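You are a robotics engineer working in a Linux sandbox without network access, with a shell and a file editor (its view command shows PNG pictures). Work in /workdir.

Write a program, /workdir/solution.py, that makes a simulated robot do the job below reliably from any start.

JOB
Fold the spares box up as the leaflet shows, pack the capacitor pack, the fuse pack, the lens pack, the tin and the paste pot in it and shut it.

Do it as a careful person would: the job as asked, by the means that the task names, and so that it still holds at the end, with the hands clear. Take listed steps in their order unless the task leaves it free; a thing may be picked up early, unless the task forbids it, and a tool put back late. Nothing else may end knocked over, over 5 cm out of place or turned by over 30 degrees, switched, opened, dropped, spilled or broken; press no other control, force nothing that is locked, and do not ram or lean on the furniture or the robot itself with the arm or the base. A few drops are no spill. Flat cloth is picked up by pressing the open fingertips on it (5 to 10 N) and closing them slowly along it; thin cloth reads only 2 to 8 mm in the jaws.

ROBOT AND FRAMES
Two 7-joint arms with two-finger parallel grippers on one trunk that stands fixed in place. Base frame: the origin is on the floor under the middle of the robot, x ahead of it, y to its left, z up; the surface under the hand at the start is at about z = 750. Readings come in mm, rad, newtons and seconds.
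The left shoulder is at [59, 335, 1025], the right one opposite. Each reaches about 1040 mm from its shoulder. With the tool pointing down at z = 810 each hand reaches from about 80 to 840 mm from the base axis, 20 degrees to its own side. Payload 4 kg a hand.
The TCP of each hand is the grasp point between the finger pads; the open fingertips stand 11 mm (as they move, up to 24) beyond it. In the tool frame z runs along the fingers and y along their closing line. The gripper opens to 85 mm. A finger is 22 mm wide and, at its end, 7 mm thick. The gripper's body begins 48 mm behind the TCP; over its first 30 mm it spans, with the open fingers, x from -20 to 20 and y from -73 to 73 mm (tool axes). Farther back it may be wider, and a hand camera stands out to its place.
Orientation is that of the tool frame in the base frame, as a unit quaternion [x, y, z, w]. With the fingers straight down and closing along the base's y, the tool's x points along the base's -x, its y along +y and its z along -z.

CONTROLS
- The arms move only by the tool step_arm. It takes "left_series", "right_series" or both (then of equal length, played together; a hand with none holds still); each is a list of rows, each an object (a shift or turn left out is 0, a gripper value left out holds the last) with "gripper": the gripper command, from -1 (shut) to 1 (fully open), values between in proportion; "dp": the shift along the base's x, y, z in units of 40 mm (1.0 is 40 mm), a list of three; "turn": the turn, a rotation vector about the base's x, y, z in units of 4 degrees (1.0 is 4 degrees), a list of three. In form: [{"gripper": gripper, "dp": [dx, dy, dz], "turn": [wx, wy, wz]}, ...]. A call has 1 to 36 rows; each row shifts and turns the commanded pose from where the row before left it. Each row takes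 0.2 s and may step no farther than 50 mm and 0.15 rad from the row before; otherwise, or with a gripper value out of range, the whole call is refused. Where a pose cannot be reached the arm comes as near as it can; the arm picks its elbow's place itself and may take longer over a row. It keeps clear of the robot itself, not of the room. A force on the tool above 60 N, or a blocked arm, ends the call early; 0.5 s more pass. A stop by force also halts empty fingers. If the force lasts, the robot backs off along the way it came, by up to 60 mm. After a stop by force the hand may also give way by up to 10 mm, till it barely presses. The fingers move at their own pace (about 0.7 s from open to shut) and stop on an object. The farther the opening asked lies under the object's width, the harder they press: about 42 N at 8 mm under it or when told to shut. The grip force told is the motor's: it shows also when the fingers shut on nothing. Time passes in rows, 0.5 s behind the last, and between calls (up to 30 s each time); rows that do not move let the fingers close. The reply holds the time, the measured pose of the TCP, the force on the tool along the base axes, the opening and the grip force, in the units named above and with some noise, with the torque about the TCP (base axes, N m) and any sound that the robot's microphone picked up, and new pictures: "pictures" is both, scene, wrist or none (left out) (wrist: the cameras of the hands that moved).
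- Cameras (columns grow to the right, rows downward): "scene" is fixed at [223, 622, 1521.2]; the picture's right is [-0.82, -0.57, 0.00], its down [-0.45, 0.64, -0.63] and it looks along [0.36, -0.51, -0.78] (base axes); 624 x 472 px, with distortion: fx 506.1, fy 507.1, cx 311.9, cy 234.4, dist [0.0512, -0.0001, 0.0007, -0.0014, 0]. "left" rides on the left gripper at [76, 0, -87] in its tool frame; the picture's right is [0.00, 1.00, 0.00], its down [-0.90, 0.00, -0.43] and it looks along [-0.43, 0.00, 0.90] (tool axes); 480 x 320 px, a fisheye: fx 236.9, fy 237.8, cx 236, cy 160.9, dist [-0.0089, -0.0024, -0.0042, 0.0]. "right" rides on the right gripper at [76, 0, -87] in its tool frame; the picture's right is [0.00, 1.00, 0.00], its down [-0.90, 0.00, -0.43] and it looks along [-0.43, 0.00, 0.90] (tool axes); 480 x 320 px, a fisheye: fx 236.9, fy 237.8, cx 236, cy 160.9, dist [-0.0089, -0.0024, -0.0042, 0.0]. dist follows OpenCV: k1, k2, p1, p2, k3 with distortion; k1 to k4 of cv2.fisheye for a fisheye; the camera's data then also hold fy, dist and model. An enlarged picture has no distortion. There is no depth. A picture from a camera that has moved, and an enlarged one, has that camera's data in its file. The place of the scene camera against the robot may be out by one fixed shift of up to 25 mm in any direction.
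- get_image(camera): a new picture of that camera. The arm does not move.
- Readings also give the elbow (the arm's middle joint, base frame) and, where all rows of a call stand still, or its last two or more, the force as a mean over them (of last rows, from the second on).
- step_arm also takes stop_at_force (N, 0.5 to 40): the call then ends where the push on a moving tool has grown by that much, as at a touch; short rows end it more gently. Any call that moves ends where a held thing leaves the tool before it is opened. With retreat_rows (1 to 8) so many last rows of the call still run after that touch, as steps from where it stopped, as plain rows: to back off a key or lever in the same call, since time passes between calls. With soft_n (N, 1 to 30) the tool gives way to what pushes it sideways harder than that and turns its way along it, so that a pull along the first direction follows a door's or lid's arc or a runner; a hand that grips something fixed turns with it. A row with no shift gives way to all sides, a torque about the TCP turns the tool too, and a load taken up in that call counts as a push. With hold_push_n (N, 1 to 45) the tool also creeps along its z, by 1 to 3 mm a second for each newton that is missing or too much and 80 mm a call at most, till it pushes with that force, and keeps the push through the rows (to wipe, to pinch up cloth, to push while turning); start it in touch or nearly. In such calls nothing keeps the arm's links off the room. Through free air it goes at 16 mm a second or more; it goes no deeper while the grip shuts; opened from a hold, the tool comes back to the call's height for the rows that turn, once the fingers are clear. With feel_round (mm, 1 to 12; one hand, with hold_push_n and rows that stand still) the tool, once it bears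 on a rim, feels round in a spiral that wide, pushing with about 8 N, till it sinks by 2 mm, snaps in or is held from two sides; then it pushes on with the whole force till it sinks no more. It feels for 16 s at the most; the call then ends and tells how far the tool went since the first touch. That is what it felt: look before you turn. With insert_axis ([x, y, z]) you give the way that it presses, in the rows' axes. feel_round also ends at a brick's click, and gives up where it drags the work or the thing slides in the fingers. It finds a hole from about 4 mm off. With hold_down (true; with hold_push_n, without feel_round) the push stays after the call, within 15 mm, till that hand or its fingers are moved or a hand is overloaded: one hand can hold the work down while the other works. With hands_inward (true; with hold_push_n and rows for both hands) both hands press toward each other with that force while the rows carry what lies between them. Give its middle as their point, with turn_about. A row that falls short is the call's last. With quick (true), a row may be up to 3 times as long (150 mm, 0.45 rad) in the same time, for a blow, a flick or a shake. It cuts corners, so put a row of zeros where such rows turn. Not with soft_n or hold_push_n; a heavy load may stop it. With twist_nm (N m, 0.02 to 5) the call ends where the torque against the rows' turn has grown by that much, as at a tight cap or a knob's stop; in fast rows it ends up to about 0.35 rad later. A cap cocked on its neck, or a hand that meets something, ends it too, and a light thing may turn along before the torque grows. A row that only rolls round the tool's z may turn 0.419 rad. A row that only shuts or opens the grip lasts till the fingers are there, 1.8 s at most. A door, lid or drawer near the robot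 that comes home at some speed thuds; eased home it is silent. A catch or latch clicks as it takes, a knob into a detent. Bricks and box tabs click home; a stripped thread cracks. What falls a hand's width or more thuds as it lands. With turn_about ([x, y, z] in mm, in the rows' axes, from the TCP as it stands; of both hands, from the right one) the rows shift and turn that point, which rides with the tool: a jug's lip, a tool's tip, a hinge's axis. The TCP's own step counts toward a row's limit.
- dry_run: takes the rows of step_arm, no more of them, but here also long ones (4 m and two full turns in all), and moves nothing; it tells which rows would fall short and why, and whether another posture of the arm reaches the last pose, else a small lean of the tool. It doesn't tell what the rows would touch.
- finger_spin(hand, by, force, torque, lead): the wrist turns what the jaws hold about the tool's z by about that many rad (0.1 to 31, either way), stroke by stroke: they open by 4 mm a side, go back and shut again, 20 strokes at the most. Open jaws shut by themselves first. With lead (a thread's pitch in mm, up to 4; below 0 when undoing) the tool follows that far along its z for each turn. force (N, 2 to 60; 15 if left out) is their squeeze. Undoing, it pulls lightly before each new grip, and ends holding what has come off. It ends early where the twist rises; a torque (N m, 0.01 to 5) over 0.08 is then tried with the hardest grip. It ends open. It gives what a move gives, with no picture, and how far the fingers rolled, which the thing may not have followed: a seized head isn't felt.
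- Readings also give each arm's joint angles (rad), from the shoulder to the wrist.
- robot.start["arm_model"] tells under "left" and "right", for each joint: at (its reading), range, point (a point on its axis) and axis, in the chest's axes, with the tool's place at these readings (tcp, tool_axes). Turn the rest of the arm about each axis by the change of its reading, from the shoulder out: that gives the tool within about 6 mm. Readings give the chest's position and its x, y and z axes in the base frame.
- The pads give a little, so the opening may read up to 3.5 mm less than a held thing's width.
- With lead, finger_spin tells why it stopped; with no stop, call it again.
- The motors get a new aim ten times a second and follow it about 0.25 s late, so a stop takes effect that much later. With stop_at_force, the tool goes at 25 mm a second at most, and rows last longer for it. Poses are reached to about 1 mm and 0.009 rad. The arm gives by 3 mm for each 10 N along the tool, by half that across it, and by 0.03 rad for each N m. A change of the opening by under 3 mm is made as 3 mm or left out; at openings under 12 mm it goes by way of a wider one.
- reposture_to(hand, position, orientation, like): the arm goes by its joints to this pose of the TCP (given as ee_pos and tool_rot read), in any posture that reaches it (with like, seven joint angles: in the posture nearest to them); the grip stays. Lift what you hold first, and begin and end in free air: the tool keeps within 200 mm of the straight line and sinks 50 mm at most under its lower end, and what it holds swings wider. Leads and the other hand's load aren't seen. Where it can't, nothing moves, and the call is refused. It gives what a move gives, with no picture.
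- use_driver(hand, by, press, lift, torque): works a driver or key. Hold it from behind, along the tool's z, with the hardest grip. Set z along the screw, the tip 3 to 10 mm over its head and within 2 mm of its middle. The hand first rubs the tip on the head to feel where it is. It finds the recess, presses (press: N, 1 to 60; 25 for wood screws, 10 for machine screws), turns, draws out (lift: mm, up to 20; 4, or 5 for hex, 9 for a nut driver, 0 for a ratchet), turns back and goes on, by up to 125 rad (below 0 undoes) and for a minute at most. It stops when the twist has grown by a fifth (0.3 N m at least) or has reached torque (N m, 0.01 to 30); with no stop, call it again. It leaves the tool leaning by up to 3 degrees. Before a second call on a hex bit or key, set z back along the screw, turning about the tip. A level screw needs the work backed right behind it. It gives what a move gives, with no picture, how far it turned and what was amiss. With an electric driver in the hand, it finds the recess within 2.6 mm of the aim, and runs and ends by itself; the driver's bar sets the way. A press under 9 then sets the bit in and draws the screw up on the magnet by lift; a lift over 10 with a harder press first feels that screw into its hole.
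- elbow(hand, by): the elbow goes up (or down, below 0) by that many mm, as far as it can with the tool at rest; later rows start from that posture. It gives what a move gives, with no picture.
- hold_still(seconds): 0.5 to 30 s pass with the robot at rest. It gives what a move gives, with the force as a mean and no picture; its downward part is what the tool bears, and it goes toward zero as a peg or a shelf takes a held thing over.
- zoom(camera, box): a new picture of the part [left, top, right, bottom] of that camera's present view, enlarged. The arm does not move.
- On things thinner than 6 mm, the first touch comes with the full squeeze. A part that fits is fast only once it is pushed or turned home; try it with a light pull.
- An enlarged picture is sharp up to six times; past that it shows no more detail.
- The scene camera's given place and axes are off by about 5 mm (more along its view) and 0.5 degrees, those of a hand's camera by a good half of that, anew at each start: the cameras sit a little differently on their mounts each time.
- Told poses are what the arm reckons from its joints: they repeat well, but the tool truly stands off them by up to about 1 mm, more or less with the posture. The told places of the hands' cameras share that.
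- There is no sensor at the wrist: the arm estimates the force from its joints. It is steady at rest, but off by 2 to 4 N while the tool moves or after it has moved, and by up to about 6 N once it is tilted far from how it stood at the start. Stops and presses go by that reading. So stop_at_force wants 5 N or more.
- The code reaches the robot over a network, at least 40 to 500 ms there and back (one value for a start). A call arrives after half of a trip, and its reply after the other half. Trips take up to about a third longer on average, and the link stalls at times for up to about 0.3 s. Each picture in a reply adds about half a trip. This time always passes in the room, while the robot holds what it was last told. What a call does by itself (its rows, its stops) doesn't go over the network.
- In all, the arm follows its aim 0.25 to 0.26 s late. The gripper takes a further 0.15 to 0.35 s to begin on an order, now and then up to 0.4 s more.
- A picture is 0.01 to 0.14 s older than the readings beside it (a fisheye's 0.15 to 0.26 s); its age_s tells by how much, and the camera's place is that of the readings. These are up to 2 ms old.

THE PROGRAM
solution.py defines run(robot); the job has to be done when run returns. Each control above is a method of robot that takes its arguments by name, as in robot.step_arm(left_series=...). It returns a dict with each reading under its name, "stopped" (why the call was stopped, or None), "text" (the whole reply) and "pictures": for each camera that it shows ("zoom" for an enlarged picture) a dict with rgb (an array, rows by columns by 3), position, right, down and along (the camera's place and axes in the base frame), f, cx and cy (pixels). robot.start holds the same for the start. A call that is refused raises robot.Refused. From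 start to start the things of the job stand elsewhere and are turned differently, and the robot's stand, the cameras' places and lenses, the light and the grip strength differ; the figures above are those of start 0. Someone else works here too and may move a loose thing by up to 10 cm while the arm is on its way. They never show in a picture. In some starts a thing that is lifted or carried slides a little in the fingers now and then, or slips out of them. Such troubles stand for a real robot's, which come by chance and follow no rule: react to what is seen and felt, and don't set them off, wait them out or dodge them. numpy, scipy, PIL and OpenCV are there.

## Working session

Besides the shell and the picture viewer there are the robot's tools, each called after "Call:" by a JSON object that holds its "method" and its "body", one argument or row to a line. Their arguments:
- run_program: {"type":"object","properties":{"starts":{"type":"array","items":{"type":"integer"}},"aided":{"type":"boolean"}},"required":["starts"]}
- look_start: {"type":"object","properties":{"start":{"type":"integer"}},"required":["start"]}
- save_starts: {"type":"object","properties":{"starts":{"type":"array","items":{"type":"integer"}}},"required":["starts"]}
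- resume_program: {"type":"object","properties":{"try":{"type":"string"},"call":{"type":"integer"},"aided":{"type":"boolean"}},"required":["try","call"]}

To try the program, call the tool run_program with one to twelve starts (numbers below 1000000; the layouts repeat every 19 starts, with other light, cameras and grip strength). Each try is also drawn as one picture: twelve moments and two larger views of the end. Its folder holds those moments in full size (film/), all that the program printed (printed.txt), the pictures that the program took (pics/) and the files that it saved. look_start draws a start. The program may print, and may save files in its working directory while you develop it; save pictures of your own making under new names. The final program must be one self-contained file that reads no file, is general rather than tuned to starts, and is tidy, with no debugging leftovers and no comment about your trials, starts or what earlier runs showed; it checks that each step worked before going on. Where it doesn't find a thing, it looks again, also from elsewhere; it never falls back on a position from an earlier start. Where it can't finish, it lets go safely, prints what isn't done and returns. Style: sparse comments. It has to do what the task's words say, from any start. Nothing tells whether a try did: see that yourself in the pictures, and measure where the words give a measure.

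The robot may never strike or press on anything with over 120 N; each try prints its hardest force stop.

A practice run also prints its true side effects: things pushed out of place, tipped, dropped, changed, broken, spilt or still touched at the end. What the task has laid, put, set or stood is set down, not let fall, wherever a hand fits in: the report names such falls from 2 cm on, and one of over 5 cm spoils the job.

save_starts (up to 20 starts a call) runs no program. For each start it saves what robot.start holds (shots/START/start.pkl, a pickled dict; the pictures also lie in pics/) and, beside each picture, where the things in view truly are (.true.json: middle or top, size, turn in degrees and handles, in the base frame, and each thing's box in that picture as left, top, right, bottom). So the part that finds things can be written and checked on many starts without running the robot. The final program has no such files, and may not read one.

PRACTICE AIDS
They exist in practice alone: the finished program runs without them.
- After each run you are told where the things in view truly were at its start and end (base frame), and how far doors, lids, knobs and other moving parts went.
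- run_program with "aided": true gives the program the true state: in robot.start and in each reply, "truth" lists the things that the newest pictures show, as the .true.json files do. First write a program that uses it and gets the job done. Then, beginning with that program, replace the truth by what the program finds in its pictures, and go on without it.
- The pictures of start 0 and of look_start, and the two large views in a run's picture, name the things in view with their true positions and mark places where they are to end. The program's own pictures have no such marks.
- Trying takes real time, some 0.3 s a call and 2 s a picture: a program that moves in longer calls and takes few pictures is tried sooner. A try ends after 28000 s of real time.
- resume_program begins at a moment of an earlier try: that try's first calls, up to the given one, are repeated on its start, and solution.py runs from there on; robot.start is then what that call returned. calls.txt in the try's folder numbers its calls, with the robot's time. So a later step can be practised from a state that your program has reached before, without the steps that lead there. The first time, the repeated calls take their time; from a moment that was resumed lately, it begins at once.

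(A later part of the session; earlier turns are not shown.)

```bash
cd /workdir; cat src/core.py
```

```text
import itertools
import re
from contextlib import suppress
from functools import partial

import cv2
import numpy as np
from scipy.signal import fftconvolve
from scipy.spatial.transform import Rotation

LEFT, RIGHT = 'left', 'right'
HANDS = (LEFT, RIGHT)
OTHER = {LEFT: RIGHT, RIGHT: LEFT}
MIRROR = {LEFT: 1, RIGHT: -1}
TABLE = 750.0
UP = np.array([0.0, 0.0, 1.0])
DOWN = Rotation.from_quat([1, 0, 0, 0])
SHOULDER = {LEFT: np.array([59.0, 335.0, 1025.0]), RIGHT: np.array([59.0, -335.0, 1025.0])}
UPPER_ARM, FOREARM, WRIST_TO_TCP = 420.8, 314.4, 309.5
FINGER = 11.0  # half the width of a finger
GIVE = 0.6  # mm that a fingertip yields sideways for each newton


class Trouble(Exception):
    pass


def sin(a):
    return np.sin(np.radians(a))


def cos(a):
    return np.cos(np.radians(a))


def heading(a):
    return np.array([cos(a), sin(a), 0.0])


def bearing(v):
    return np.degrees(np.arctan2(v[1], v[0]))


def wrap(a):
    return (a + 180) % 360 - 180


def turn_z(a):
    return Rotation.from_euler('z', a, degrees=True)


class Frame:
    """A frame lying on the table."""

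    def __init__(self, x, y, yaw):
        self.origin = np.array([x, y, TABLE], float)
        self.yaw = float(yaw)
        self.axes = turn_z(yaw).as_matrix()

    def world(self, q):
        return self.origin + np.asarray(q, float) @ self.axes.T

    def local(self, p):
        return (np.asarray(p, float) - self.origin) @ self.axes

    def place(self, s):
        return np.array([*self.world(s[:3]), s[3] + self.yaw, *(self.axes[:2, :2] @ s[4:6]), s[6]])


WORLD = Frame(0, 0, 0)

# A hand pose is [fingertip x, y, z, bearing of its camera, lean of the hand along x, y, opening].


def tip_length(opening):
    return np.sqrt(57.5 ** 2 - (opening / 2 - 5.5) ** 2) - 33


def rotation_of(s):
    return Rotation.from_rotvec(np.radians([-s[5], s[4], 0])) * turn_z(s[3]) * DOWN


def tcp_of(s):
    return s[:3] - rotation_of(s).apply([0, 0, tip_length(s[6])])


def pose(point, camera=0, lean=(0, 0), opening=0.0):
    return np.array([*point, camera, lean[0], lean[1], opening], float)


def pose_of(point, rot, opening, near=0):
    up = -rot.apply(UP)
    lean = heading(bearing(up)) * np.degrees(np.arctan2(np.hypot(up[0], up[1]), up[2]))
    upright = Rotation.from_rotvec(np.radians([lean[1], -lean[0], 0])) * rot
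    return pose(point, near + wrap(bearing(upright.apply([1, 0, 0])) - near), lean, opening)


def on_edge(point, camera, toward, lean, upper=False):
    """Shut fingers leaning toward a bearing, with the lower or the upper edge of their end at the point."""
    half = FINGER * abs(cos(camera - toward)) + 4 * abs(sin(camera - toward))
    offset = half * (cos(lean) * heading(toward) - sin(lean) * UP)
    return pose(point + (offset if upper else -offset), camera, lean * heading(toward))


def moved(s, shift=(0, 0, 0), opening=None):
    s = s.copy()
    s[:3] += shift
    if opening is not None:
        s[6] = opening
    return s


def at_height(s, z):
    return moved(s, (z - s[2]) * UP)


def wrist_of(s):
    return tcp_of(s) - rotation_of(s).apply([0, 0, WRIST_TO_TCP])


def unwind(hand, s):
    """The same pose, its camera bearing counted on the turn that the wrist can make."""
    s = s.copy()
    radial = bearing(wrist_of(s) - SHOULDER[hand])
    s[3] = radial + wrap(s[3] - radial)
    return s


def rows_between(a, b, speed, spin):
    turn = abs(b[3] - a[3]) + np.linalg.norm(b[4:6] - a[4:6])
    return max(1, int(np.ceil(max(np.linalg.norm(tcp_of(b) - tcp_of(a)) / speed, turn / spin) - 1e-6)))


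def posture(hand, s):
    """Joint angles in degrees and the elbow's place, with the elbow straight up."""
    d = wrist_of(s) - SHOULDER[hand]
    span = np.clip(np.linalg.norm(d), 120, UPPER_ARM + FOREARM - 0.1)
    bend = np.degrees(np.arccos((span ** 2 - UPPER_ARM ** 2 - FOREARM ** 2) / (2 * UPPER_ARM * FOREARM)))
    tilt = np.degrees(np.arctan2(np.hypot(d[0], d[1]), d[2]) - np.arctan2(FOREARM * sin(bend), UPPER_ARM + FOREARM * cos(bend)))
    forearm = Rotation.from_euler('ZY', [bearing(d), tilt + bend], degrees=True)
    wrist = (forearm.inv() * rotation_of(s) * turn_z(180)).as_euler('ZYZ', degrees=True)
    elbow = SHOULDER[hand] + UPPER_ARM * (heading(bearing(d)) * sin(tilt) + UP * cos(tilt))
    return np.array([-bearing(d), tilt, 0, bend, *wrist]) * MIRROR[hand] ** np.arange(1, 8), elbow


# Balls round a finger: how far out from the tool's axis, how much farther for each mm of opening, how far behind the tip, radius.
FINGER_BALLS = np.array([(4, 0.5, 6, 14), (4, 0.5, 22, 14), (12, 0.5, 40, 20), (22, 0.5, 58, 22), (32, 0.35, 76, 23), (38, 0.1, 95, 23)])
BODY_BALLS = np.array([(80, 0, 129, 35), (50, 0, 140, 28)] + [(0, 0, back, 46) for back in range(130, 340, 40)], float)


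def balls(hand, s):
    """Centres and radii of balls that cover the hand and its arm."""
    fingers = [(0, side * (out + gain * s[6]), back, radius) for out, gain, back, radius in FINGER_BALLS for side in (-1, 1)]
    body = BODY_BALLS + [0, 0, tip_length(s[6]) - tip_length(0), 0]
    own = np.vstack([fingers, body])
    elbow, wrist = posture(hand, s)[1], wrist_of(s)
    arm = [wrist + t * (elbow - wrist) for t in np.linspace(0.17, 1, 6)] + [elbow + t * (SHOULDER[hand] - elbow) for t in (0.2, 0.4, 0.6)]
    return np.vstack([s[:3] + rotation_of(s).apply(own[:, :3] * [1, 1, -1]), arm]), np.concatenate([own[:, 3], [52] * len(arm)])


def clearance(poses):
    (a, ra), (b, rb) = (balls(h, poses[h]) for h in HANDS)
    return (np.linalg.norm(a[:, None] - b, axis=2) - ra[:, None] - rb).min()


def narrowest(ways):
    """The least clearance while both hands go through their lists of poses."""
    stages = np.array([ways[h] for h in HANDS]).transpose(1, 0, 2)
    return min(clearance(dict(zip(HANDS, a + t * (b - a)))) for a, b in zip(stages, stages[1:])
               for t in np.linspace(0, 1, 2 + int(np.abs(b - a).max() / 30)))


def ease(hand, s):
    """About how many mm a pose lies inside what the arm can do."""
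    span = np.linalg.norm(wrist_of(s) - SHOULDER[hand])
    return min(700 - span, span - 260, 3 * (170 - abs(posture(hand, s)[0][6])), np.hypot(s[0], s[1]) - 270)


PARKED = {LEFT: pose((380, 490, TABLE + 250)), RIGHT: pose((380, -360, TABLE + 250))}


class Arms:
    def __init__(self, robot):
        self.robot = robot
        self.settled = True
        self.reading = robot.start
        self.clicks = 0
        self.goal = {}
        for hand in HANDS:
            s = self.measured(hand, 0)
            roll = np.degrees(self.reading[hand + '_joint angles'][6])
            self.goal[hand] = self.measured(hand, bearing(wrist_of(s) - SHOULDER[hand]) - MIRROR[hand] * roll)

    def take(self, reply):
        if 'left_ee_pos' in reply:
            self.reading = reply
            self.clicks += ''.join(re.findall(r'heard:.*', reply['text'])).count('click')
        return reply

    def measured(self, hand, near=None):
        near = self.goal[hand][3] if near is None else near
        rot = Rotation.from_quat(self.reading[hand + '_tool_rot'])
        opening = float(np.clip(self.opening(hand), 0, 85))
        return pose_of(self.reading[hand + '_ee_pos'] + rot.apply(UP * tip_length(opening)), rot, opening, near)

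    def opening(self, hand):
        return self.reading[hand + '_grip_width']

    def force(self, hand):
        return np.array(self.reading[hand + '_contact_force'], float)

    def resync(self, hand):
        s = self.measured(hand)
        tcp = tcp_of(s)
        s[6] = self.goal[hand][6]
        self.goal[hand] = moved(s, tcp - tcp_of(s))

    def true_up(self, hand):
        """For a hand at rest in free air: a stop may have left it somewhere else than it was sent."""
        if np.linalg.norm(tcp_of(self.goal[hand]) - self.reading[hand + '_ee_pos']) > 2:
            self.resync(hand)

    def raise_elbow(self, hand):
        if np.linalg.norm(posture(hand, self.goal[hand])[1] - self.reading[hand + '_elbow']) > 55:
            with suppress(self.robot.Refused):
                self.take(self.robot.elbow(hand=hand, by=300))
                self.settled = False

    def unflip(self, hand):
        """A wrist that has passed through its straight pose may be bent the other way round, and is then soon at its limits."""
        roll, bend = np.degrees(self.reading[hand + '_joint angles'][4:6])
        if abs(roll) > 100 and bend < -25:
            s = at_height(self.goal[hand], max(self.goal[hand][2], TABLE + 230))
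            self.go(hand, s)
            s = unwind(hand, pose(s[:3], s[3], 30 * heading(bearing(SHOULDER[hand] - s[:3])), s[6]))
            with suppress(self.robot.Refused):
                self.take(self.robot.reposture_to(hand=hand, position=list(tcp_of(s)), orientation=list(rotation_of(s).as_quat()),
                                                  like=list(np.radians(posture(hand, s)[0]))))
                self.goal[hand] = s
                self.true_up(hand)

    def move(self, ways, speed=40, spin=7.5, **options):
        """Takes each hand through its list of poses, at that many mm and degrees a row; tells whether a touch ended it."""
        count = max(len(way) for way in ways.values())
        ways = {h: [unwind(h, s) for s in way + way[-1:] * (count - len(way))] for h, way in ways.items()}
        done = misses = 0
        while True:
            paths, progress = {h: [self.goal[h]] for h in ways}, [done]
            while progress[-1] < count and len(progress) <= 36:
                left = max(rows_between(paths[h][-1], ways[h][progress[-1]], speed, spin) for h in ways)
                for h, path in paths.items():
                    path.append(path[-1] + (ways[h][progress[-1]] - path[-1]) / left)
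                progress.append(progress[-1] + (left == 1))
            series = {h + '_series': self.rows(path) for h, path in paths.items()}
            reply = self.take(self.robot.step_arm(**series, **options))
            self.settled = False
            short = {h: int(row) for h, row in re.findall(r'(left|right) hand out of reach[^\n]*?row (\d+)', reply['text'])}
            slip = [int(row) - 1 for row in re.findall(r'stopped in row (\d+)[^\n]*?left the tool', reply['text'])]
            last = min([*short.values(), *slip, len(progress) - 1])
            done, misses = progress[last], misses + bool(short or slip)
            self.goal.update({h: path[last] for h, path in paths.items()})
            resting = {h: [self.goal[h]] for h in HANDS if h not in ways}
            for h in HANDS if reply['stopped'] else short:
                self.resync(h)
            if slip and resting:
                self.move(resting)  # a stop also slackens a hand that presses
            if misses > 3:
                raise Trouble('a pose is out of reach')
            stopped = reply['stopped'] and not slip
            if stopped and 'stop_at_force' not in options:
                raise Trouble(reply['stopped'])
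            if stopped or done == count:
                return stopped

    @staticmethod
    def rows(path):
        rows = []
        for a, b in zip(path, path[1:]):
            rows.append({'dp': list(np.round((tcp_of(b) - tcp_of(a)) / 40, 7)),
                         'turn': list(np.round((rotation_of(b) * rotation_of(a).inv()).as_rotvec(degrees=True) / 4, 7)),
                         'gripper': float(np.clip(b[6] / 42.5 - 1, -1, 1))})
        return rows

    def go(self, hand, *way, **options):
        return self.move({hand: list(way)}, **options)

    def grip(self, hand, opening):
        """Moves the fingers alone and returns the opening that they reach."""
        s = self.goal[hand]
        self.go(hand, moved(s, tcp_of(s) - tcp_of(moved(s, opening=opening)), opening))
        return self.opening(hand)

    def travel(self, targets, height):
        """Up, across and down; a hand that would be in the other's way waits at its parking place."""
        def aloft(hand, s):
            return unwind(hand, at_height(s, max(s[2], TABLE + height)))

        for hand in targets:
            self.unflip(hand)
        best = (-np.inf, None)
        for detour in ((), (LEFT,), (RIGHT,), HANDS):
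            ways = {}
            for h, target in targets.items():
                start, end = aloft(h, self.goal[h]), aloft(h, target)
                middle = [PARKED[h]] * 2 if h in detour else [start, end]
                ways[h] = [start, *middle, end]
            gap = min(10, narrowest({h: ways.get(h, [self.goal[h]] * 4) for h in HANDS}))
            if gap > best[0] + 2:
                best = (gap, ways)
        self.move({h: [*way, targets[h]] for h, way in best[1].items()})
        for hand in targets:
            self.raise_elbow(hand)

    def wait(self, seconds):
        self.settled = True
        return self.take(self.robot.hold_still(seconds=seconds))

    def look(self, hand):
        if not self.settled:
            self.wait(0.5)
        picture = self.take(self.robot.get_image(camera=hand))['pictures'][hand]
        return picture, {h: self.measured(h) for h in HANDS}
```

```bash
cd /workdir; cat src/job.py
```

```text
# ---------------------------------------------------------------- the job

FLAT = {'front wall': 0, 'wall top': 0, 'inner wall': 0}
PRIED = {'front wall': 32, 'wall top': 0, 'inner wall': 0}
CURLED = {'front wall': 52, 'wall top': 57, 'inner wall': 32}
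LOCKED = {'front wall': 90, 'wall top': 80, 'inner wall': 100}
SHUT = {'back wall': 88, 'lid': 92, 'flap': 86}
HOLD_FROM_BACK = on_edge((-20, 27, THICK), 95, 95, 28)
HOLD_IN_MIDDLE = on_edge((15, -20, THICK), 95, 95, 28)
HOLD_FROM_FRONT = on_edge((0, 35, THICK), 0, -90, 15)
HOLD_WALL_TOP = pose((0, -64.5, 48.5), 0, (0, -12))
VIEW, WATCH = pose((20, -120, 120)), pose((0, 260, 190))
ATTEMPTS = 4


class Folding(Bench):
    def angle(self, name):
        return self.angles.get(name, 0)

    def raised_sides(self):
        return [side for side in (-1, 1) if self.angle(('side', side)) > 70]

    def plan_side(self):
        """The side, hand and poses with the widest margins of reach, of room and between the hands."""
        options = []
        for side, hand, camera, y in itertools.product({-1, 1} - set(self.raised_sides()), HANDS, (0, 180), (-20, 20)):
            flap = Flap((side * BASE_X, y), 90 - 90 * side, WALL, camera)
            way = [self.frame.place(s) for s in (flap.at(WALL + 6, 0), flap.pushing(151, 15), flap.at(10, 100))]
            own = min(2 * self.room.free[cells_of(way[0])] + 30, *(self.comfort(hand, s) for s in way))
            for away in range(-180, 180, 20):
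                hold = on_edge((-30 * side, -1.25 * y, THICK), away, away, 25)
                held = self.frame.place(hold)
                margins = [own, self.comfort(OTHER[hand], held), *(2 * clearance({hand: s, OTHER[hand]: held}) for s in way)]
                options.append((min(margins) + 0.1 * np.mean(margins), side, hand, flap, hold))
        return max(options, key=lambda option: option[0])[1:]

    def raise_side(self, count):
        if len(self.raised_sides()) >= count:
            return
        side, hand, flap, hold = self.plan_side()
        self.hold(OTHER[hand], hold, flap.at(WALL + 6, 0))
        ears = ('front ear', side), ('back ear', side)
        self.doubts = [[{('side', side): a, ears[0]: 0, ears[1]: 0} for a in range(0, 95, 10)], *[sweep(ear, -63, 14) for ear in ears]]
        self.break_crease(hand, flap)
        # Card springs back by two fifths, so the side is folded well over and kept there for a while.
        over, aim = 151, 154
        self.go(hand, *[flap.pushing(a, 6) for a in np.linspace(12, 130, 13)], flap.pushing(140, 9), flap.pushing(aim, 15), speed=9)
        for _ in range(2):
            u, z = flap.finger(self.tip(hand))
            short = over - 2.6 - bearing((u, z - THICK / 2))
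            if abs(short) > 1:
                aim += np.clip(1.4 * short, -8, 8)
                self.go(hand, flap.pushing(aim, 15))
        self.arms.wait(6)
        self.ease_off(hand, flap, over)
        self.angles.update({('side', side): 94, ears[0]: -40, ears[1]: -40})
        self.locate(hand)
        if side not in self.raised_sides():
            raise Trouble('the side did not stay up')

    def slide_to_site(self, slack=15):
        """Takes the box by a side and slides it to where both hands can work on it."""
        site = best_site(self.room)
        for _ in range(3):
            if distance_between(self.frame, site) < slack:
                return
            self.release()
            way = [self.frame, *slide_way(self.room, self.frame, site)]
            options = []
            for side, hand, camera in itertools.product(self.raised_sides(), HANDS, (-90, 90)):
                grip = pose((side * BASE_X, 0, 20), camera)
                poses = [unwind(hand, frame.place(grip)) for frame in way]
                margins = np.minimum.accumulate([self.comfort(hand, b) if abs(b[3] - a[3]) < 90 else -1 for a, b in zip(poses[:1] + poses, poses)])
                options.append((int(np.sum(margins > 0)), margins[-1], hand, grip))
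            count, _, hand, grip = max(options, key=lambda option: option[:2])
            if count < 2:
                raise Trouble('the box cannot be slid')
            self.park(OTHER[hand])
            self.approach({hand: moved(grip, opening=30)})
            self.go(hand, moved(grip, opening=30), speed=15)
            if not 0.8 < self.arms.grip(hand, 0) < 8:
                raise Trouble('the side is not in the jaws')
            self.arms.go(hand, *[frame.place(moved(grip, 1.5 * UP)) for frame in [self.frame, *way[1:count]]], speed=15, spin=4)
            self.frame = way[count - 1]
            self.go(hand, grip)
            self.arms.grip(hand, 30)
            self.go(hand, moved(grip, 100 * UP, 30), moved(grip, 100 * UP), speed=25)
            self.locate(hand)

    def fold_ear(self, side, end):
        name = ('front ear' if end < 0 else 'back ear', side)
        hand = RIGHT if end < 0 else LEFT
        if self.angle(name) > 65:
            return
        start = self.angle(name) - 12
        ready = ear_pose(side, end, start, 7, 6)
        if end < 0:
            self.hold(LEFT, HOLD_FROM_BACK, ready)
        else:
            self.hold(RIGHT, HOLD_WALL_TOP, ready, 25)
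        self.doubts = [sweep(name, -56, 112)]
        self.go(hand, ready, speed=25)
        # The finger rises where the ear's tip passes the slot, so that friction keeps the tip from dropping in.
        self.go(hand, *[ear_pose(side, end, a, np.interp(a, (55, 118, 145), (7, 17, 9))) for a in np.linspace(start, 155, 18)], speed=12)
        back = [ear_pose(side, end, a, np.interp(a, (85, 130), (14, 9))) for a in np.linspace(155, 65, 6)]
        self.go(hand, *back, at_height(back[-1], 75), pose((side * 120 - 45, end * 96, 100)), speed=25)
        self.angles.update({name: 83, ('side', side): 86 if end < 0 else 90})
        self.locate(hand)
        if self.angle(name) < 65:
            raise Trouble('the ear did not stay in')

    def lift_front(self):
        if self.angle('front wall') > 14:
            return
        self.hold(LEFT, HOLD_IN_MIDDLE, pose((-113, -154, 0)), 40)
        self.doubts = [sweep('front wall', 0, 56)]
        swung = self.pry(RIGHT, (-96.2, -154), 80, 17)
        self.go(RIGHT, moved(swung(80), (-25, 0, 0)), pose((-115, -130, 100)), pose((-20, -195, 110)), speed=35)
        self.angles.update(PRIED)
        self.locate(RIGHT)
        if self.angle('front wall') < 14:
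            raise Trouble('the front wall did not come up')

    def curl_front(self):
        """Squares the sides, stands the front wall against them and breaks its two upper creases over the ears."""
        if self.angle('wall top') > 30:
            return
        self.lift_front()
        self.hold(LEFT, HOLD_FROM_BACK, pose((-122, -45, 32)))
        self.doubts = [[FLAT, PRIED, CURLED]]
        for side in (-1, 1):
            self.travel({RIGHT: pose((side * 122, -45, 32))})
            self.go(RIGHT, pose((side * 110.5, -45, 32)), speed=4)
            self.go(RIGHT, pose((side * 120, -45, 32)))
            self.angles['side', side] = 91

        def behind(a, below=10):
            return across(-BASE_Y - 6 - 93.5 * cos(a) - THICK / 2 * sin(a), THICK / 2 + 93.5 * sin(a) - below)

        start = np.clip(self.angle('front wall') - 14, 6, 25)
        self.travel({RIGHT: moved(behind(start), (0, -12, 0))})
        self.go(RIGHT, *map(behind, np.linspace(start, 56, 6)), behind(64, 12), behind(72, 15), behind(80, 18), across(-80, 76), speed=10)
        curl = (-68, 76), (-58, 73), (-49, 62), (-46, 47), (-48, 36), (-50, 29), (-54, 24), (-54, 19), (-55, 14)
        self.go(RIGHT, *[across(*point) for point in curl], speed=6)
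        self.arms.wait(2)
        self.go(RIGHT, across(-44, 30), across(-40, 70), across(-50, 100), speed=15)
        self.go(RIGHT, VIEW)
        self.angles.update({**CURLED, ('front ear', -1): 88, ('front ear', 1): 88})
        self.locate(RIGHT)
        if self.angle('wall top') < 30:
            raise Trouble('the front wall did not curl over')

    def lock_front(self):
        """One finger stands the front wall up while the other rolls the inner wall down; a pinch takes the tabs to their slots."""
        if self.angle('front wall') > 80:
            return
        self.hold(LEFT, HOLD_FROM_BACK, VIEW)
        self.doubts = [[LOCKED, CURLED]]
        # Leaning toward its own shoulder, the hand keeps the elbow from swinging out.
        fingers = partial(jaws, askew=bearing(self.frame.local(SHOULDER[RIGHT]) + [0, BASE_Y, 0]) + 90)
        self.go(RIGHT, fingers((-135, 75), (-72, 105)), fingers((-135, 62), (-78, 112)), fingers((-114, 30), (-58, 85)))
        self.go(RIGHT, fingers((-69, 32), (-28, 72)), speed=10)
        self.go(RIGHT, fingers((-69, 24), (-34, 56)), speed=5, spin=5)
        self.go(RIGHT, fingers((-69, 19), (-35, 44)), fingers((-69, 18), (-38, 33)), fingers((-70, 24), (-43, 24)), speed=3, spin=5)
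        self.go(RIGHT, across(-57, 21, 36), across(-57, 7, 36), speed=6)
        self.go(RIGHT, across(-60, 7, 26), across(-64, 7, 16), speed=1.5)
        self.go(RIGHT, *[across(-68, 7)] * 6)
        pinched = self.arms.opening(RIGHT)
        self.arms.grip(RIGHT, pinched + 20)
        self.go(RIGHT, across(-68, 100, pinched + 20), VIEW)
        self.angles.update(LOCKED if pinched < 13 else CURLED)
        self.locate(RIGHT)
        if self.angle('front wall') < 80:
            raise Trouble('the tabs are not in their slots')

    def seat_tabs(self):
        """Presses on the inner rim of the front wall till both tabs have clicked home."""
        self.lock_front()
        self.hold(RIGHT, HOLD_WALL_TOP, pose((-140, 110, 0)), 25)
        self.doubts = [[LOCKED, CURLED]]
        for x in (-56, 56, 0):
            if self.arms.clicks < 2:
                self.release()
                self.press(RIGHT, moved(HOLD_WALL_TOP, (x, 2, 0)), 38)
        if not self.arms.clicks:
            raise Trouble('the tabs did not click home')
        self.doubts = []

    def lift_back(self):
        if self.angle('back wall') > 20:
            return
        self.hold(RIGHT, HOLD_FROM_FRONT, pose((-108, 258, 0)))
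        self.doubts = [sweep('back wall', 0, 56)]
        swung = self.pry(LEFT, (-91.5, 258), 93, 13)
        self.go(LEFT, *map(swung, np.linspace(85, 42, 6)), speed=25)
        self.go(LEFT, moved(swung(42), (-25, 0, 0)), moved(swung(42), (-25, 0, 60)))
        self.angles.update({'back wall': 38, 'lid': 6, ('back ear', -1): 87, ('back ear', 1): 87})
        self.locate(LEFT)
        if self.angle('back wall') < 20:
            raise Trouble('the back wall did not come up')

    @staticmethod
    def inside_lid(angle):
        return on_edge((0, BASE_Y + 80 * cos(angle) - THICK / 2 * sin(angle), 80 * sin(angle) + THICK / 2 * (1 + cos(angle))), -20, -90, 27)

    def pin_lid(self):
        """Presses the lid flat on the table, which tips the box back."""
        self.release()
        rest = self.angle('back wall') + self.angle('lid')
        self.approach({RIGHT: self.inside_lid(rest + 15), LEFT: pose((-170, 215, 150))}, 100)
        self.go(RIGHT, self.inside_lid(rest + 15))
        self.go(RIGHT, *map(self.inside_lid, np.linspace(rest + 10, 7, 7)), speed=10)
        self.press(RIGHT, self.inside_lid(0), 35)
        self.angles.update({'base': rest - 8, 'back wall': rest - 8, 'lid': 0})
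        self.doubts = [[{'base': a, 'back wall': a} for a in range(0, 50, 5)]]
        self.locate(LEFT)

    def note_lid_free(self):
        if self.angles.pop('base', None) is not None:
            self.angles.update({'back wall': 26, 'lid': 7})
            self.doubts = [sweep('back wall', 0, 56), *[doubt for doubt in self.doubts if 'base' not in doubt[0]]]

    def unpin_lid(self):
        self.travel({LEFT: WATCH})
        self.go(RIGHT, *map(self.inside_lid, np.linspace(0, 60, 9)), speed=8)
        self.holder = None
        self.go(RIGHT, pose((20, 20, 150)))
        self.note_lid_free()

    def fold_tuck(self, name):
        """Folds a wing or, last of all, the flap of the lid."""
        _, crease, out, _ = PANELS[name]
        flap = Flap(crease, out, TUCK - 0.5, out % 180)
        over, seconds, rest = (105, 0, 50) if name == 'flap' else (160, 5, 92)
        if self.angle(name) > 0.6 * rest:
            return
        if 'base' not in self.angles:
            self.pin_lid()
        self.approach({LEFT: flap.at(TUCK + 6, 0)})
        self.doubts = [sweep(name, 0, 7) + sweep(name, 49 if name == 'flap' else 14, 119)]
        self.break_crease(LEFT, flap)
        self.go(LEFT, *[flap.pushing(a, 4) for a in np.linspace(12, over, over // 9)], speed=9)
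        if seconds:
            self.arms.wait(seconds)
        self.ease_off(LEFT, flap, over)
        self.angles[name] = rest
        if name == 'flap':
            self.unpin_lid()
        self.locate(*([LEFT] if self.holder else HANDS))
        if self.angle(name) < 0.6 * rest:
            raise Trouble('it did not stay folded')

    def is_shut(self):
        return self.angle('back wall') + self.angle('lid') > 174

    def shut_lid(self):
        if self.is_shut():
            return
        end = carry(placements(WORLD, self.angles)['lid'], np.array([0, LID_END, 0]))
        start = np.clip(bearing((end[1] - BASE_Y, end[2] - TABLE)) - 11, 7, 80)
        guard = from_front(-67.8, 51, 30)
        self.approach({RIGHT: guard, LEFT: moved(under_lid(start), (0, 50, 40))}, 110)
        self.doubts = [[{'back wall': min(a, 88) - 7 * (a < 95), 'lid': max(a - 88, 7)} for a in range(12, 181, 7)]]
        self.go(RIGHT, moved(guard, (0, -5, 9)))
        self.holder = RIGHT
        self.go(RIGHT, moved(guard, (0, 3, -5.5)), speed=4)
        self.go(LEFT, moved(under_lid(start), (0, 30, 20)), under_lid(start))
        self.go(LEFT, *map(under_lid, np.linspace(start + 5, 89, 10)), speed=20)
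        self.go(LEFT, on_lid(85, 110), on_lid(77, 95), on_lid(68, 80), on_lid(60, 65), on_lid(52, 55), speed=12)
        self.go(LEFT, on_lid(45, 48, -1), on_lid(37, 40, -1.5), on_lid(30, 32, -2), on_lid(28, 17, -3), speed=6)
        self.shift(LEFT, -6 * UP, speed=4)
        self.holder = LEFT
        self.go(RIGHT, moved(guard, (0, -6, 8)), from_front(-100, 70, 30), from_front(-100, 115), moved(on_flap(28, 48), 8 * UP))
        tuck = (28, 48), (26, 48), (26, 50, 2), (26, 60, 3), (26, 75, 3), (25, 90, 3), (25, 104, 3), (20, 104, 3), (17, 104, 3), (14, 104, 3), (10, 100, 3)
        self.go(RIGHT, *[on_flap(*stage) for stage in tuck], speed=4)
        self.shift(RIGHT, (0, -12, 1), speed=6)
        self.go(RIGHT, from_front(-70, 85), from_front(-42, 82), speed=20)
        self.go(RIGHT, from_front(-43, 60), from_front(-44, 47), speed=4, stop_at_force=20)
        self.arms.wait(3)
        self.go(LEFT, on_lid(28, 17, 8), pose((0, 150, 140), 90))
        self.holder = None
        self.go(RIGHT, from_front(-44, 65), pose((0, -60, 140), 90))
        self.angles.update(SHUT)
        self.locate(*HANDS)
        if not self.is_shut():
            raise Trouble('the lid did not stay shut')


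# ---------------------------------------------------------------- packing

LOOKOUTS = [pose((500, y, TABLE + 170), camera) for y, camera in ((-330, 90), (-150, 90), (30, 90), (-20, -60), (-180, -70), (-330, -90))]
LOW_CARRY, HIGH_CARRY = 40, 60  # heights of a carried thing's underside: over the other things, and over the box's wall


class Job(Folding):
    def __init__(self, robot):
        super().__init__(robot)
        self.places, self.set_in = {}, set()

    def notice(self, views):
        for name in THINGS:
            score, place = max((spot(view, name) for view in views), key=lambda found: found[0])
            if score > 0.45:
                self.places[name] = place

    def seek(self, name):
        for index in range(0, len(LOOKOUTS), 2):
            if name not in self.places:
                views = []
                for lookout in LOOKOUTS[index:index + 2]:
                    self.arms.travel({RIGHT: lookout}, 150)
                    views += self.look(RIGHT)
                self.notice(views)
        if name not in self.places:
            raise Trouble(f'the {name} is not to be seen')

    def is_packed(self, name):
        if name not in self.set_in or name not in self.places:
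            return False
        return np.abs(self.frame.local(self.places[name].origin)[:2] - THINGS[name][1]).max() < 16

    def plan_grip(self, name):
        """The grip with most room for the fingers and the arm: its pose, its lean toward the camera and the size that it spans."""
        place, (width, length, _) = self.places[name], THINGS[name][0]
        options = []
        for turn, lean in itertools.product(range(0, 360, 15 if is_round(name) else 90), (0, -12, 12, -24, 24)):
            camera, span = place.yaw + turn, length if turn % 180 else width
            grip = pose(place.world(14 * UP), camera, lean * heading(camera), span + 22)
            fingers = Frame(*grip[:2], camera).world([(x, side * (span / 2 + y), 0) for x in (-11, 0, 11) for y in (10, 22) for side in (-1, 1)])
            walls = np.abs((np.abs(self.frame.local(fingers)[:, :2]) - (BASE_X, 68)).max(axis=1)) - 6
            room = np.min([walls, *[outside(other, at.local(fingers) @ [1, 1j, 0]) for other, at in self.places.items() if other != name]])
            margins = min(room, 10) + min(room, 0) + min(ease(RIGHT, grip), 20) + 0.2 * min(self.comfort(RIGHT, grip), 20)
            bother = 12 * (span > width) + 0.4 * abs(lean) + 0.02 * abs(wrap(camera - self.arms.goal[RIGHT][3]))
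            options.append((margins - bother, grip, lean, span))
        return max(options, key=lambda option: option[0])[1:]

    def hover_over(self, name):
        """Brings the right hand over the thing, following it if it has been moved."""
        for _ in range(4):
            self.seek(name)
            grip = self.plan_grip(name)[0]
            self.arms.travel({RIGHT: moved(at_height(grip, TABLE + HOVER), -20 * heading(grip[3]))}, 100)
            before = self.places.pop(name)
            self.notice(self.look(RIGHT))
            self.arms.true_up(RIGHT)
            if name in self.places and np.linalg.norm(self.places[name].origin - before.origin) < 20:
                return
        raise Trouble(f'the {name} is not where it was seen')

    def holds(self, span):
        return self.arms.goal[RIGHT][6] == 0 and self.arms.opening(RIGHT) > span - 10

    def set_down(self, way, target, span):
        self.arms.go(RIGHT, *way, moved(target, 28 * UP), speed=22)
        if self.holds(span):
            self.arms.go(RIGHT, moved(target, -6 * UP), speed=4, stop_at_force=8)
        if not self.holds(span):
            raise Trouble('it slipped out')
        if self.arms.measured(RIGHT)[2] > target[2] + 15:
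            raise Trouble('something lies in the way')
        self.arms.grip(RIGHT, span + 10)
        self.arms.go(RIGHT, at_height(self.arms.goal[RIGHT], TABLE + 95), speed=25)

    def carry_in(self, name, lean, span):
        x, y = THINGS[name][1]
        taken = self.arms.goal[RIGHT]
        hang = taken[2] - TABLE - UNDER_THINGS

        def held(y, underside):
            return self.frame.place(pose((np.clip(x, span / 2 - 67, 67 - span / 2), y, underside + hang), 90, (0, lean)))

        low = LOW_CARRY if self.frame.local(taken[:3])[1] < -120 else HIGH_CARRY
        self.arms.go(RIGHT, at_height(taken, TABLE + low + hang), held(-125, low), speed=25)
        self.locate(*HANDS)
        if not self.holds(span):
            raise Trouble('it slipped out')
        self.set_down([held(-125, low), held(-115, HIGH_CARRY), *[held(y, HIGH_CARRY)] * 2], held(y, THICK), span)

    def pack(self, name):
        if self.is_packed(name):
            return
        self.travel({LEFT: WATCH}, 150)
        self.hover_over(name)
        if self.is_packed(name):
            return
        grip, lean, span = self.plan_grip(name)
        del self.places[name]
        self.set_in.discard(name)
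        self.arms.travel({RIGHT: moved(grip, 26 * UP)}, HOVER)
        if self.arms.go(RIGHT, grip, speed=5, stop_at_force=10):
            raise Trouble(f'a finger came down on something beside the {name}')
        self.arms.grip(RIGHT, 0)
        if not self.holds(span):
            raise Trouble(f'the {name} is not in the jaws')
        taken = self.arms.goal[RIGHT]
        try:
            self.carry_in(name, lean, span)
        except Trouble:
            if self.holds(span):
                self.arms.travel({RIGHT: at_height(taken, TABLE + HOVER)}, HOVER)
                self.set_down([], taken, span)
            raise
        self.set_in.add(name)
        self.shift(RIGHT, (0, -25, 0))
        self.notice(self.look(RIGHT))
        if not self.is_packed(name):
            raise Trouble(f'the {name} is not in its place')

    def check_packing(self):
        self.travel({LEFT: WATCH, RIGHT: pose((0, -35, 120), 90, opening=85)}, 120)
        self.locate(*HANDS)
        self.places.clear()
        self.notice(self.look(RIGHT))
        for name in THINGS:
            self.pack(name)

    def steps(self):
        yield 'finding the box', self.find_box
        yield 'raising the sides', partial(self.raise_side, 1)
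        yield 'raising the sides', self.slide_to_site
        yield 'raising the sides', partial(self.raise_side, 2)
        for side in (1, -1):
            yield 'folding the front ears in', partial(self.fold_ear, side, -1)
        yield 'raising the front wall', self.lift_front
        yield 'rolling the front wall over', self.curl_front
        yield 'putting the tabs in their slots', self.lock_front
        yield 'putting the tabs in their slots', self.seat_tabs
        for side in (-1, 1):
            yield 'folding the back ears in', partial(self.fold_ear, side, 1)
        yield 'raising the back wall', self.lift_back
        for name in (('wing', -1), ('wing', 1), 'flap'):
            yield 'folding the wings and the flap', partial(self.fold_tuck, name)
        for name in THINGS:
            yield f'packing the {name}', partial(self.pack, name)
        yield 'checking the packing', self.check_packing
        yield 'shutting the lid', self.shut_lid

    def recover(self):
        self.let_go()
        self.note_lid_free()
        self.find_box()
        if self.raised_sides() and self.angle('lid') < 45:
            self.slide_to_site(45)

    def persist(self, step):
        for attempt in range(ATTEMPTS):
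            try:
                if attempt:
                    self.recover()
                return step()
            except Trouble:
                if attempt == ATTEMPTS - 1:
                    raise


def run(robot):
    job = Job(robot)
    steps = list(job.steps())
    for index, (_, step) in enumerate(steps):
        try:
            job.persist(step)
        except Trouble as trouble:
            print(f'Stopped: {trouble}. Not done:', ', '.join(dict.fromkeys(name for name, _ in steps[index:])))
            break
    job.let_go()
```

```bash
cd /workdir; cat src/fold.py src/plan.py src/things.py
```

```text
# ---------------------------------------------------------------- working on the box, with poses in its frame

SURVEY = {LEFT: pose((500, 260, TABLE + 280), -10), RIGHT: pose((500, -40, TABLE + 280), 34)}
HOVER = 75


class Bench:
    """The two hands, and what is known of the box and the table."""

    def __init__(self, robot):
        self.arms = Arms(robot)
        self.cameras = {h: Camera(h) for h in HANDS}
        self.frame, self.angles, self.doubts = WORLD, {}, []
        self.room = self.holder = self.held_at = None

    def go(self, hand, *way, **options):
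        return self.arms.go(hand, *map(self.frame.place, way), **options)

    def travel(self, targets, height=HOVER):
        self.arms.travel({h: self.frame.place(s) for h, s in targets.items()}, height)

    def tip(self, hand):
        return self.frame.local(self.arms.measured(hand)[:3])

    def force(self, hand):
        return self.arms.force(hand) @ self.frame.axes

    def shift(self, hand, step, **options):
        return self.arms.go(hand, moved(self.arms.goal[hand], self.frame.axes @ step), **options)

    def park(self, *hands):
        self.arms.travel({h: PARKED[h] for h in hands}, 150)

    def comfort(self, hand, s):
        """The margin, in mm, that a pose in the room has to the arm's limits and to the leaflet leaning behind the mat."""
        centres, radii = balls(hand, s)
        return min(ease(hand, s), np.min(self.room.far + 50 + 0.25 * (centres[:, 2] - TABLE) - centres[:, 0] - radii))

    def look(self, *hands):
        return [View(*self.arms.look(h), self.cameras[h]) for h in hands]

    def survey(self, ahead=0):
        """Pictures all round from high above the table."""
        self.arms.travel({h: moved(self.arms.goal[h], opening=0) for h in HANDS}, 150)
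        turns = {h: 1 if self.arms.goal[h][3] > SURVEY[h][3] else -1 for h in HANDS}
        shots = {h: [] for h in HANDS}
        for camera in (120, 0, -120):
            self.arms.travel({h: SURVEY[h] + [ahead, 0, 0, turns[h] * camera, 0, 0, 0] for h in HANDS}, 150)
            for h in HANDS:
                shots[h].append(self.arms.look(h))
        for h, camera in self.cameras.items():
            if camera.gain is None:
                camera.balance([picture for picture, _ in shots[h]])
                camera.find_heel([picture for picture, _ in shots[h]])
        return [View(*shot, self.cameras[h]) for h in HANDS for shot in shots[h]]

    def find_box(self):
        for ahead in (0, -90, 70):
            views = self.survey(ahead)
            yaws = self.frame.yaw + np.arange(-60, 61, 4) if self.room and not ahead else range(-180, 180, 4)
            cameras = [] if self.room else list(self.cameras.values())
            frame, angles, share = interpret(views, search(views, self.angles, yaws), self.angles, self.doubts, cameras=cameras)
            if share > 0.65:
                self.frame, self.angles, self.doubts = frame, angles, []
                self.room = self.room or Room(views, frame, angles)
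                return
        raise Trouble('the box is not to be seen')

    def locate(self, *hands):
        """Looks at the box from where the hands are, and settles the doubts about its creases."""
        views = self.look(*hands)
        for hand in set(hands) - {self.holder}:
            self.arms.true_up(hand)
        best = interpret(views, self.frame, self.angles, self.doubts, drift=3 if self.holder else 8)
        if best[2] < 0.7:
            wide = interpret(views, self.frame, self.angles, self.doubts, reaches=(28, 18, 10, 6, 3), drift=15)
            best = wide if wide[2] > best[2] + 0.15 else best
        if best[2] < 0.45:
            raise Trouble('the box is not where it was')
        self.frame, self.angles, self.doubts = *best[:2], []

    def approach(self, targets, height=HOVER):
        """Brings the hands over those poses and makes sure that the box is still under them."""
        before = self.frame
        self.travel({h: at_height(s, max(s[2], height)) for h, s in targets.items()}, height)
        self.locate(*targets)
        if distance_between(self.frame, before) > 30:
            raise Trouble('the box has been moved')

    def press(self, hand, target, newtons):
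        """Presses straight down at the target and stays there."""
        self.go(hand, moved(target, 10 * UP))
        free = self.arms.force(hand)
        self.holder, self.held_at = hand, target
        self.go(hand, moved(target, 3 * UP), moved(target, -2 * UP), moved(target, -0.3 * newtons * UP), speed=6)
        for _ in range(3):
            excess = self.arms.force(hand) - free - newtons * UP
            if np.abs(excess).max() < 4:
                break
            self.arms.go(hand, moved(self.arms.goal[hand], excess * [0.5, 0.5, 0.42]), speed=5)

    def hold(self, hand, target, work, newtons=35):
        """One hand holds the box down, with the other over its work."""
        if self.holder == hand and self.held_at is target:
            self.approach({OTHER[hand]: work})
        else:
            self.release()
            self.approach({hand: target, OTHER[hand]: work})
            self.press(hand, target, newtons)

    def release(self):
        if self.holder:
            self.shift(self.holder, 30 * UP, speed=15)
            self.holder = None

    def let_go(self):
        """Opens what pinches the card and takes the hands away, the one that holds the box last."""
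        for hand in sorted(HANDS, key=lambda h: h == self.holder):
            with suppress(Trouble):
                if self.arms.goal[hand][6] < 1.8 < self.arms.opening(hand) < 22:
                    self.arms.grip(hand, self.arms.opening(hand) + 20)
                self.arms.go(hand, at_height(self.arms.goal[hand], max(self.arms.goal[hand][2], TABLE + 130)), speed=20)
        self.holder = None
        with suppress(Trouble):
            self.park(*HANDS)

    def lean_on_edge(self, hand, point, out, camera, newtons):
        """Sets the shut fingers on the table beside an edge of the flat card and leans them on it.

        Returns their pose at the edge, and how far beyond it they are sent to press with that force."""
        def beside(gap, z):
            return pose(np.array([*point, z]) + heading(out) * (FINGER + gap), camera)

        self.go(hand, beside(6, 12))
        free = self.force(hand)
        self.go(hand, beside(6, 4), beside(6, -2.5), speed=5)
        low = max(self.tip(hand)[2], -1.5) - 2.5
        if low > -0.8:
            raise Trouble('a finger came down on something')
        edge, depth = 0, 10
        self.go(hand, beside(4, low + 1))
        for _ in range(2):
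            sent = edge - depth
            self.go(hand, beside(sent, low), speed=3.5)
            edge = (self.tip(hand)[:2] - point) @ heading(out)[:2] - FINGER
            depth = newtons * np.clip((edge - sent) / max(1, (self.force(hand) - free) @ heading(out)), 0.48, 0.95)
        return beside(edge, low), depth

    def break_crease(self, hand, flap):
        """Presses on a flat panel's edge and draws it up by friction, after which the edge stays a little raised."""
        start, depth = self.lean_on_edge(hand, flap.at(flap.length - FINGER, 0)[:2], bearing(flap.out), flap.camera, 19)
        free = flap.finger(start)[0] - flap.length
        way = [flap.at(free + (flap.length - depth) * cos(a) - THICK * sin(a), start[2] + (flap.length - 3) * sin(a))
               for a in np.linspace(0, 38, 11)]
        self.go(hand, *way, speed=4)
        z = way[-1][2]
        self.go(hand, flap.at(flap.length + 4, z), flap.at(flap.length + 7, z - 6), flap.at(flap.length + 6, 2), speed=12)

    def ease_off(self, hand, flap, angle):
        back = [flap.pushing(a, 0) for a in np.linspace(angle, 0.47 * angle, 5)]
        self.go(hand, *back, moved(back[-1], 5 * flap.out + 25 * UP), moved(back[-1], 5 * flap.out + 65 * UP), speed=20)

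    def pry(self, hand, point, top, newtons):
        """Presses on the side edge of a long flat panel and swings it up by friction; returns the fingers' pose at an angle."""
        start, depth = self.lean_on_edge(hand, point, 180, 0, newtons)
        end = np.sign(point[1])
        radius = abs(point[1]) - BASE_Y - THICK

        def swung(a):
            return moved(start, (depth, end * radius * (cos(a) - 1), radius * sin(a)))

        self.go(hand, *map(swung, range(0, 31, 5)), speed=0.05 * radius)
        self.go(hand, *map(swung, np.linspace(38, top, 7)), speed=0.12 * radius)
        return swung


class Flap:
    """A flat panel, worked with the narrow side of the shut fingers; u runs outward from its crease."""

    def __init__(self, crease, out, length, camera):
        self.crease, self.out, self.length, self.camera = np.array([*crease, 0.0]), heading(out), length, camera

    def at(self, u, z):
        return pose(self.crease + self.out * (u + FINGER) + z * UP, self.camera)

    def finger(self, tip):
        return (tip[:3] - self.crease) @ self.out - FINGER, tip[2]

    def pushing(self, angle, newtons):
        """Where the fingers are sent to hold the panel at that angle."""
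        radius = self.length if angle <= 90 else self.length - 12
        u = radius * cos(angle) + THICK / 2 * sin(angle)
        z = THICK / 2 * (1 - cos(angle)) + radius * sin(angle)
        if angle <= 90:
            z = np.clip(z - 9, 0.5, self.length - 12)
        return self.at(u - GIVE * newtons * (1 if angle < 90 else sin(angle)), z + 0.3 * newtons * min(0, cos(angle)))


def ear_pose(side, end, angle, z=9, gap=0.0):
    """The shut fingers against the outer face of an ear; side is its sign in x, end its sign in y."""
    along = np.array([-side * sin(angle), end * cos(angle), 0])
    normal = np.array([side * cos(angle), end * sin(angle), 0])
    return pose(np.array([side * 105, end * 68, z]) + 36 * along + (THICK / 2 + np.abs(normal) @ [FINGER, 7, 0] + gap) * normal)


def across(y, z, opening=0.0):
    return pose((0, y, z), opening=opening)


def jaws(front, back, askew):
    """The open hand with its fingertips at these places (y, z), rolled about its closing line so that it leans askew of the front."""
    gap = np.subtract(back, front)
    lean = bearing(gap)
    roll = np.clip(0.8 * sin(lean) * askew, -22, 22)
    middle = front + gap / 2 + FINGER * abs(sin(roll)) * heading(lean + 90)[:2]
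    return pose_of((0, *middle), Rotation.from_euler('yx', [roll, lean], degrees=True) * DOWN, np.linalg.norm(gap))


def under_lid(angle):
    """The left hand behind the end of the lid, which stands at that angle together with the back wall."""
    radius, slant = LID_END - BASE_Y - 1, min(22, 90 - angle)
    y = BASE_Y + radius * cos(angle) + THICK / 2 * sin(angle) - 18 * sin(slant)
    z = radius * sin(angle) + THICK / 2 * (1 - cos(angle)) - 18 * cos(slant)
    return on_edge((0, y, z), 90, 90, 22, upper=True)


def on_lid(slope, along, gap=0.0):
    """The left hand on the lid, which stands at that slope over the box."""
    out = THICK / 2 + gap
    point = (0, BASE_Y - along * cos(slope) + out * sin(slope), WALL + THICK / 2 + along * sin(slope) + out * cos(slope))
    return on_edge(point, 90, 90, 28, upper=True)


def from_front(y, z, lean=8):
    return on_edge((0, y, z), 90, -90, lean, upper=True)


def on_flap(slope, angle, push=0.0):
    """The right hand on the flap, folded by that angle from the lid; it pushes toward the lid's hinge."""
    droop = angle - slope
    y = 1 - 133 * cos(slope) - 19 * cos(droop) - THICK / 2 * sin(droop)
    z = 133 * sin(slope) - 19 * sin(droop) + THICK / 2 * cos(droop)
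    scale = 1 - push / np.hypot(y, z)
    return from_front(BASE_Y + scale * y, WALL + THICK / 2 + scale * z)


# ---------------------------------------------------------------- where to work

RIM = np.vstack([points[::2] for name, (points, _) in OUTLINES.items() if name != 'base']) * [1, 1, 0]
MIDDLE = np.array([0.0, 60.0, 0.0])
FINGER_SPOTS = np.array([(-172, 0, 0), (172, 0, 0), (-160, 214, 0), (160, 214, 0), (0, 315, 0), (0, -180, 0), (-125, -154, 0)], float)
WRIST_SPOTS = {LEFT: [(-150, 214), (150, 214), (0, 370), (-140, 100), (140, 100), (-165, 0)],
               RIGHT: [(-140, -100), (140, -100), (0, -190), (60, 30), (-60, 30)]}


def distance_between(a, b):
    return np.abs(a.world(RIM) - b.world(RIM)).max()


def site_merit(room, origins, yaw):
    """The margin, in mm, of reach and of free table that the folding has at each origin.

    The front wall should about face the right shoulder, or that elbow swings out when its hand leans."""
    def place(spots):
        return origins[..., None, :2] + np.asarray(spots)[:, :2] @ turn_z(yaw).as_matrix()[:2, :2].T

    free = np.minimum(2 * room.free[cells_of(place(FINGER_SPOTS))].min(axis=-1) + 15, 1.5 * room.gap[cells_of(place(RIM))].min(axis=-1))
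    reach = np.inf
    for hand in HANDS:
        spots = place(WRIST_SPOTS[hand])
        span = np.linalg.norm(spots - SHOULDER[hand][:2], axis=-1)
        reach = np.minimum(reach, np.min([680 - span, span - 255, np.linalg.norm(spots, axis=-1) - 280], axis=(0, -1)))
    far_side = np.max([680 - np.linalg.norm(place([(165, 0)])[..., 0, :] - SHOULDER[h][:2], axis=-1) for h in HANDS], axis=0)
    askew = wrap(bearing((SHOULDER[RIGHT][:2] - place([(0, -BASE_Y)])[:, 0]).T) + 90 - yaw)
    return np.min([reach, far_side, free], axis=0) - 2 * np.maximum(0, np.abs(askew) - 33)


def best_site(room):
    origins = np.stack(np.meshgrid(np.arange(380, 640, 5.0), np.arange(-40, 340, 5.0)), axis=-1).reshape(-1, 2)
    merits = {yaw: site_merit(room, origins, yaw) for yaw in range(-40, 1, 5)}
    yaw = max(merits, key=lambda yaw: merits[yaw].max())
    return Frame(*origins[merits[yaw].argmax()], yaw)


def slide_way(room, start, end):
    """Frames that take the blank from start to end, turning it where it has most room."""
    def about(middle, yaw):
        return Frame(*(middle - turn_z(yaw).apply(MIDDLE))[:2], yaw)

    a, b, turn = start.world(MIDDLE), end.world(MIDDLE), wrap(end.yaw - start.yaw)
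    best = (np.inf, None)
    for dx, dy, (early, late) in itertools.product(range(-90, 91, 15), range(-90, 121, 15), ((0, 0), (0.2, 0), (0, 0.2), (0.2, 0.2))):
        via = (a + b) / 2 + [dx, dy, 0]
        stations = [(a, 0), (via, early * turn), (via, (1 - late) * turn), (b, turn)]
        way = [about(p + t * (q - p), start.yaw + u + t * (v - u))
               for (p, u), (q, v), count in zip(stations, stations[1:], (4, 12, 4)) for t in np.arange(1, count + 1) / count]
        squeeze = sum(np.sum(np.maximum(0, 18 - room.gap[cells_of(f.world(RIM))]) ** 2) for f in way) / 30
        cost = squeeze + 0.2 * (np.linalg.norm(via - a) + np.linalg.norm(b - via))
        if cost < best[0]:
            best = (cost, way)
    return best[1]


# ---------------------------------------------------------------- the things to pack

# name: width, length and height; its place in the box; the hue and least strength of its colour, in the plane of tints
THINGS = {
    'capacitor pack': ((34, 52, 26), (-32, 31), (-127, 0.24)),
    'fuse pack': ((26, 42, 20), (-53, -27), (80, 0.22)),
    'lens pack': ((28, 40, 22), (0, -27), (150, 0.15)),
    'tin': ((34, 34, 20), (34, 31), None),
    'paste pot': ((30, 30, 24), (52, -27), (5, 0.3)),
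}
UNDER_THINGS = 3.5
STEP = 1.5
PATCH = STEP * (np.arange(-25, 26)[:, None] + 1j * np.arange(-25, 26))


def is_round(name):
    return THINGS[name][0][0] == THINGS[name][0][1]


def outside(name, offsets):
    """How far points lie outside a thing; they are complex numbers in its own frame, whose x runs along it."""
    width, length, _ = THINGS[name][0]
    if is_round(name):
        return np.abs(offsets) - width / 2
    return np.maximum(np.abs(offsets.real) - length / 2, np.abs(offsets.imag) - width / 2)


def mean_over(image, weights):
    return fftconvolve(image, weights / np.abs(weights).sum(), 'same').real


def frame_scores(name, tint):
    """By bearing, how well each place shows the coloured frame that the label leaves of the thing's top."""
    (width, length, _), _, (hue, strength) = THINGS[name]
    colour = ramp(np.abs(wrap(np.angle(tint, deg=True) - hue)), 38, 22) * ramp(np.abs(tint), strength, strength + 0.25)
    scores = {}
    for yaw in range(0, 180, 12 if is_round(name) else 6):
        own = PATCH * np.exp(-1j * np.radians(yaw))
        beyond = outside(name, own)
        label = np.maximum(np.abs(own.real) - 0.4 * length, np.abs(own.imag) - 0.27 * width)
        parts = ((1, ramp(beyond, 0.5, -1) * ramp(label, 0.5, 2.5)), (-0.8, ramp(label, 0, -1)), (-0.4, ramp(beyond, 1, 2.5) * ramp(beyond, 7, 5)))
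        scores[yaw] = fftconvolve(colour, sum(weight * part / part.sum() for weight, part in parts), 'same')
    return scores


def ring_scores(name, tint, light):
    """How well the edges round each place form a ring of the thing's size about something colourless."""
    level = np.log(light + 10)
    slope = np.gradient(level, axis=0) + 1j * np.gradient(level, axis=1)
    ring = np.exp(-(outside(name, PATCH) / 1.5) ** 2 - 2j * np.angle(PATCH))
    colourless = ramp(mean_over(np.abs(tint), np.abs(outside(name, PATCH) + 5) < 2), 0.3, 0.16)
    return {0: colourless * (1.5 * mean_over(slope ** 2 / (np.abs(slope) ** 2 + 0.025 ** 2), ring) - 0.45)}


def spot(view, name):
    """How well the thing is seen, from 0 to 1, and its frame."""
    span = np.arange(-300, 300, STEP)
    grid = np.stack(np.meshgrid(view.position[0] + span, view.position[1] + span, TABLE + UNDER_THINGS + THINGS[name][0][2], indexing='ij'), axis=-1)[:, :, 0]
    pixels = view.project(grid)
    tint = sample(view.red, pixels) + 1j * sample(view.yellow, pixels)
    scores = frame_scores(name, tint) if THINGS[name][2] else ring_scores(name, tint, sample(view.light, pixels))
    seen = mean_over(sample(view.clear, pixels), outside(name, PATCH) < 2) > 0.85
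    yaw = max(scores, key=lambda yaw: (scores[yaw] * seen).max())
    best = np.unravel_index((scores[yaw] * seen).argmax(), seen.shape)
    return scores[yaw][best] * seen[best], Frame(*grid[best][:2], yaw)
```

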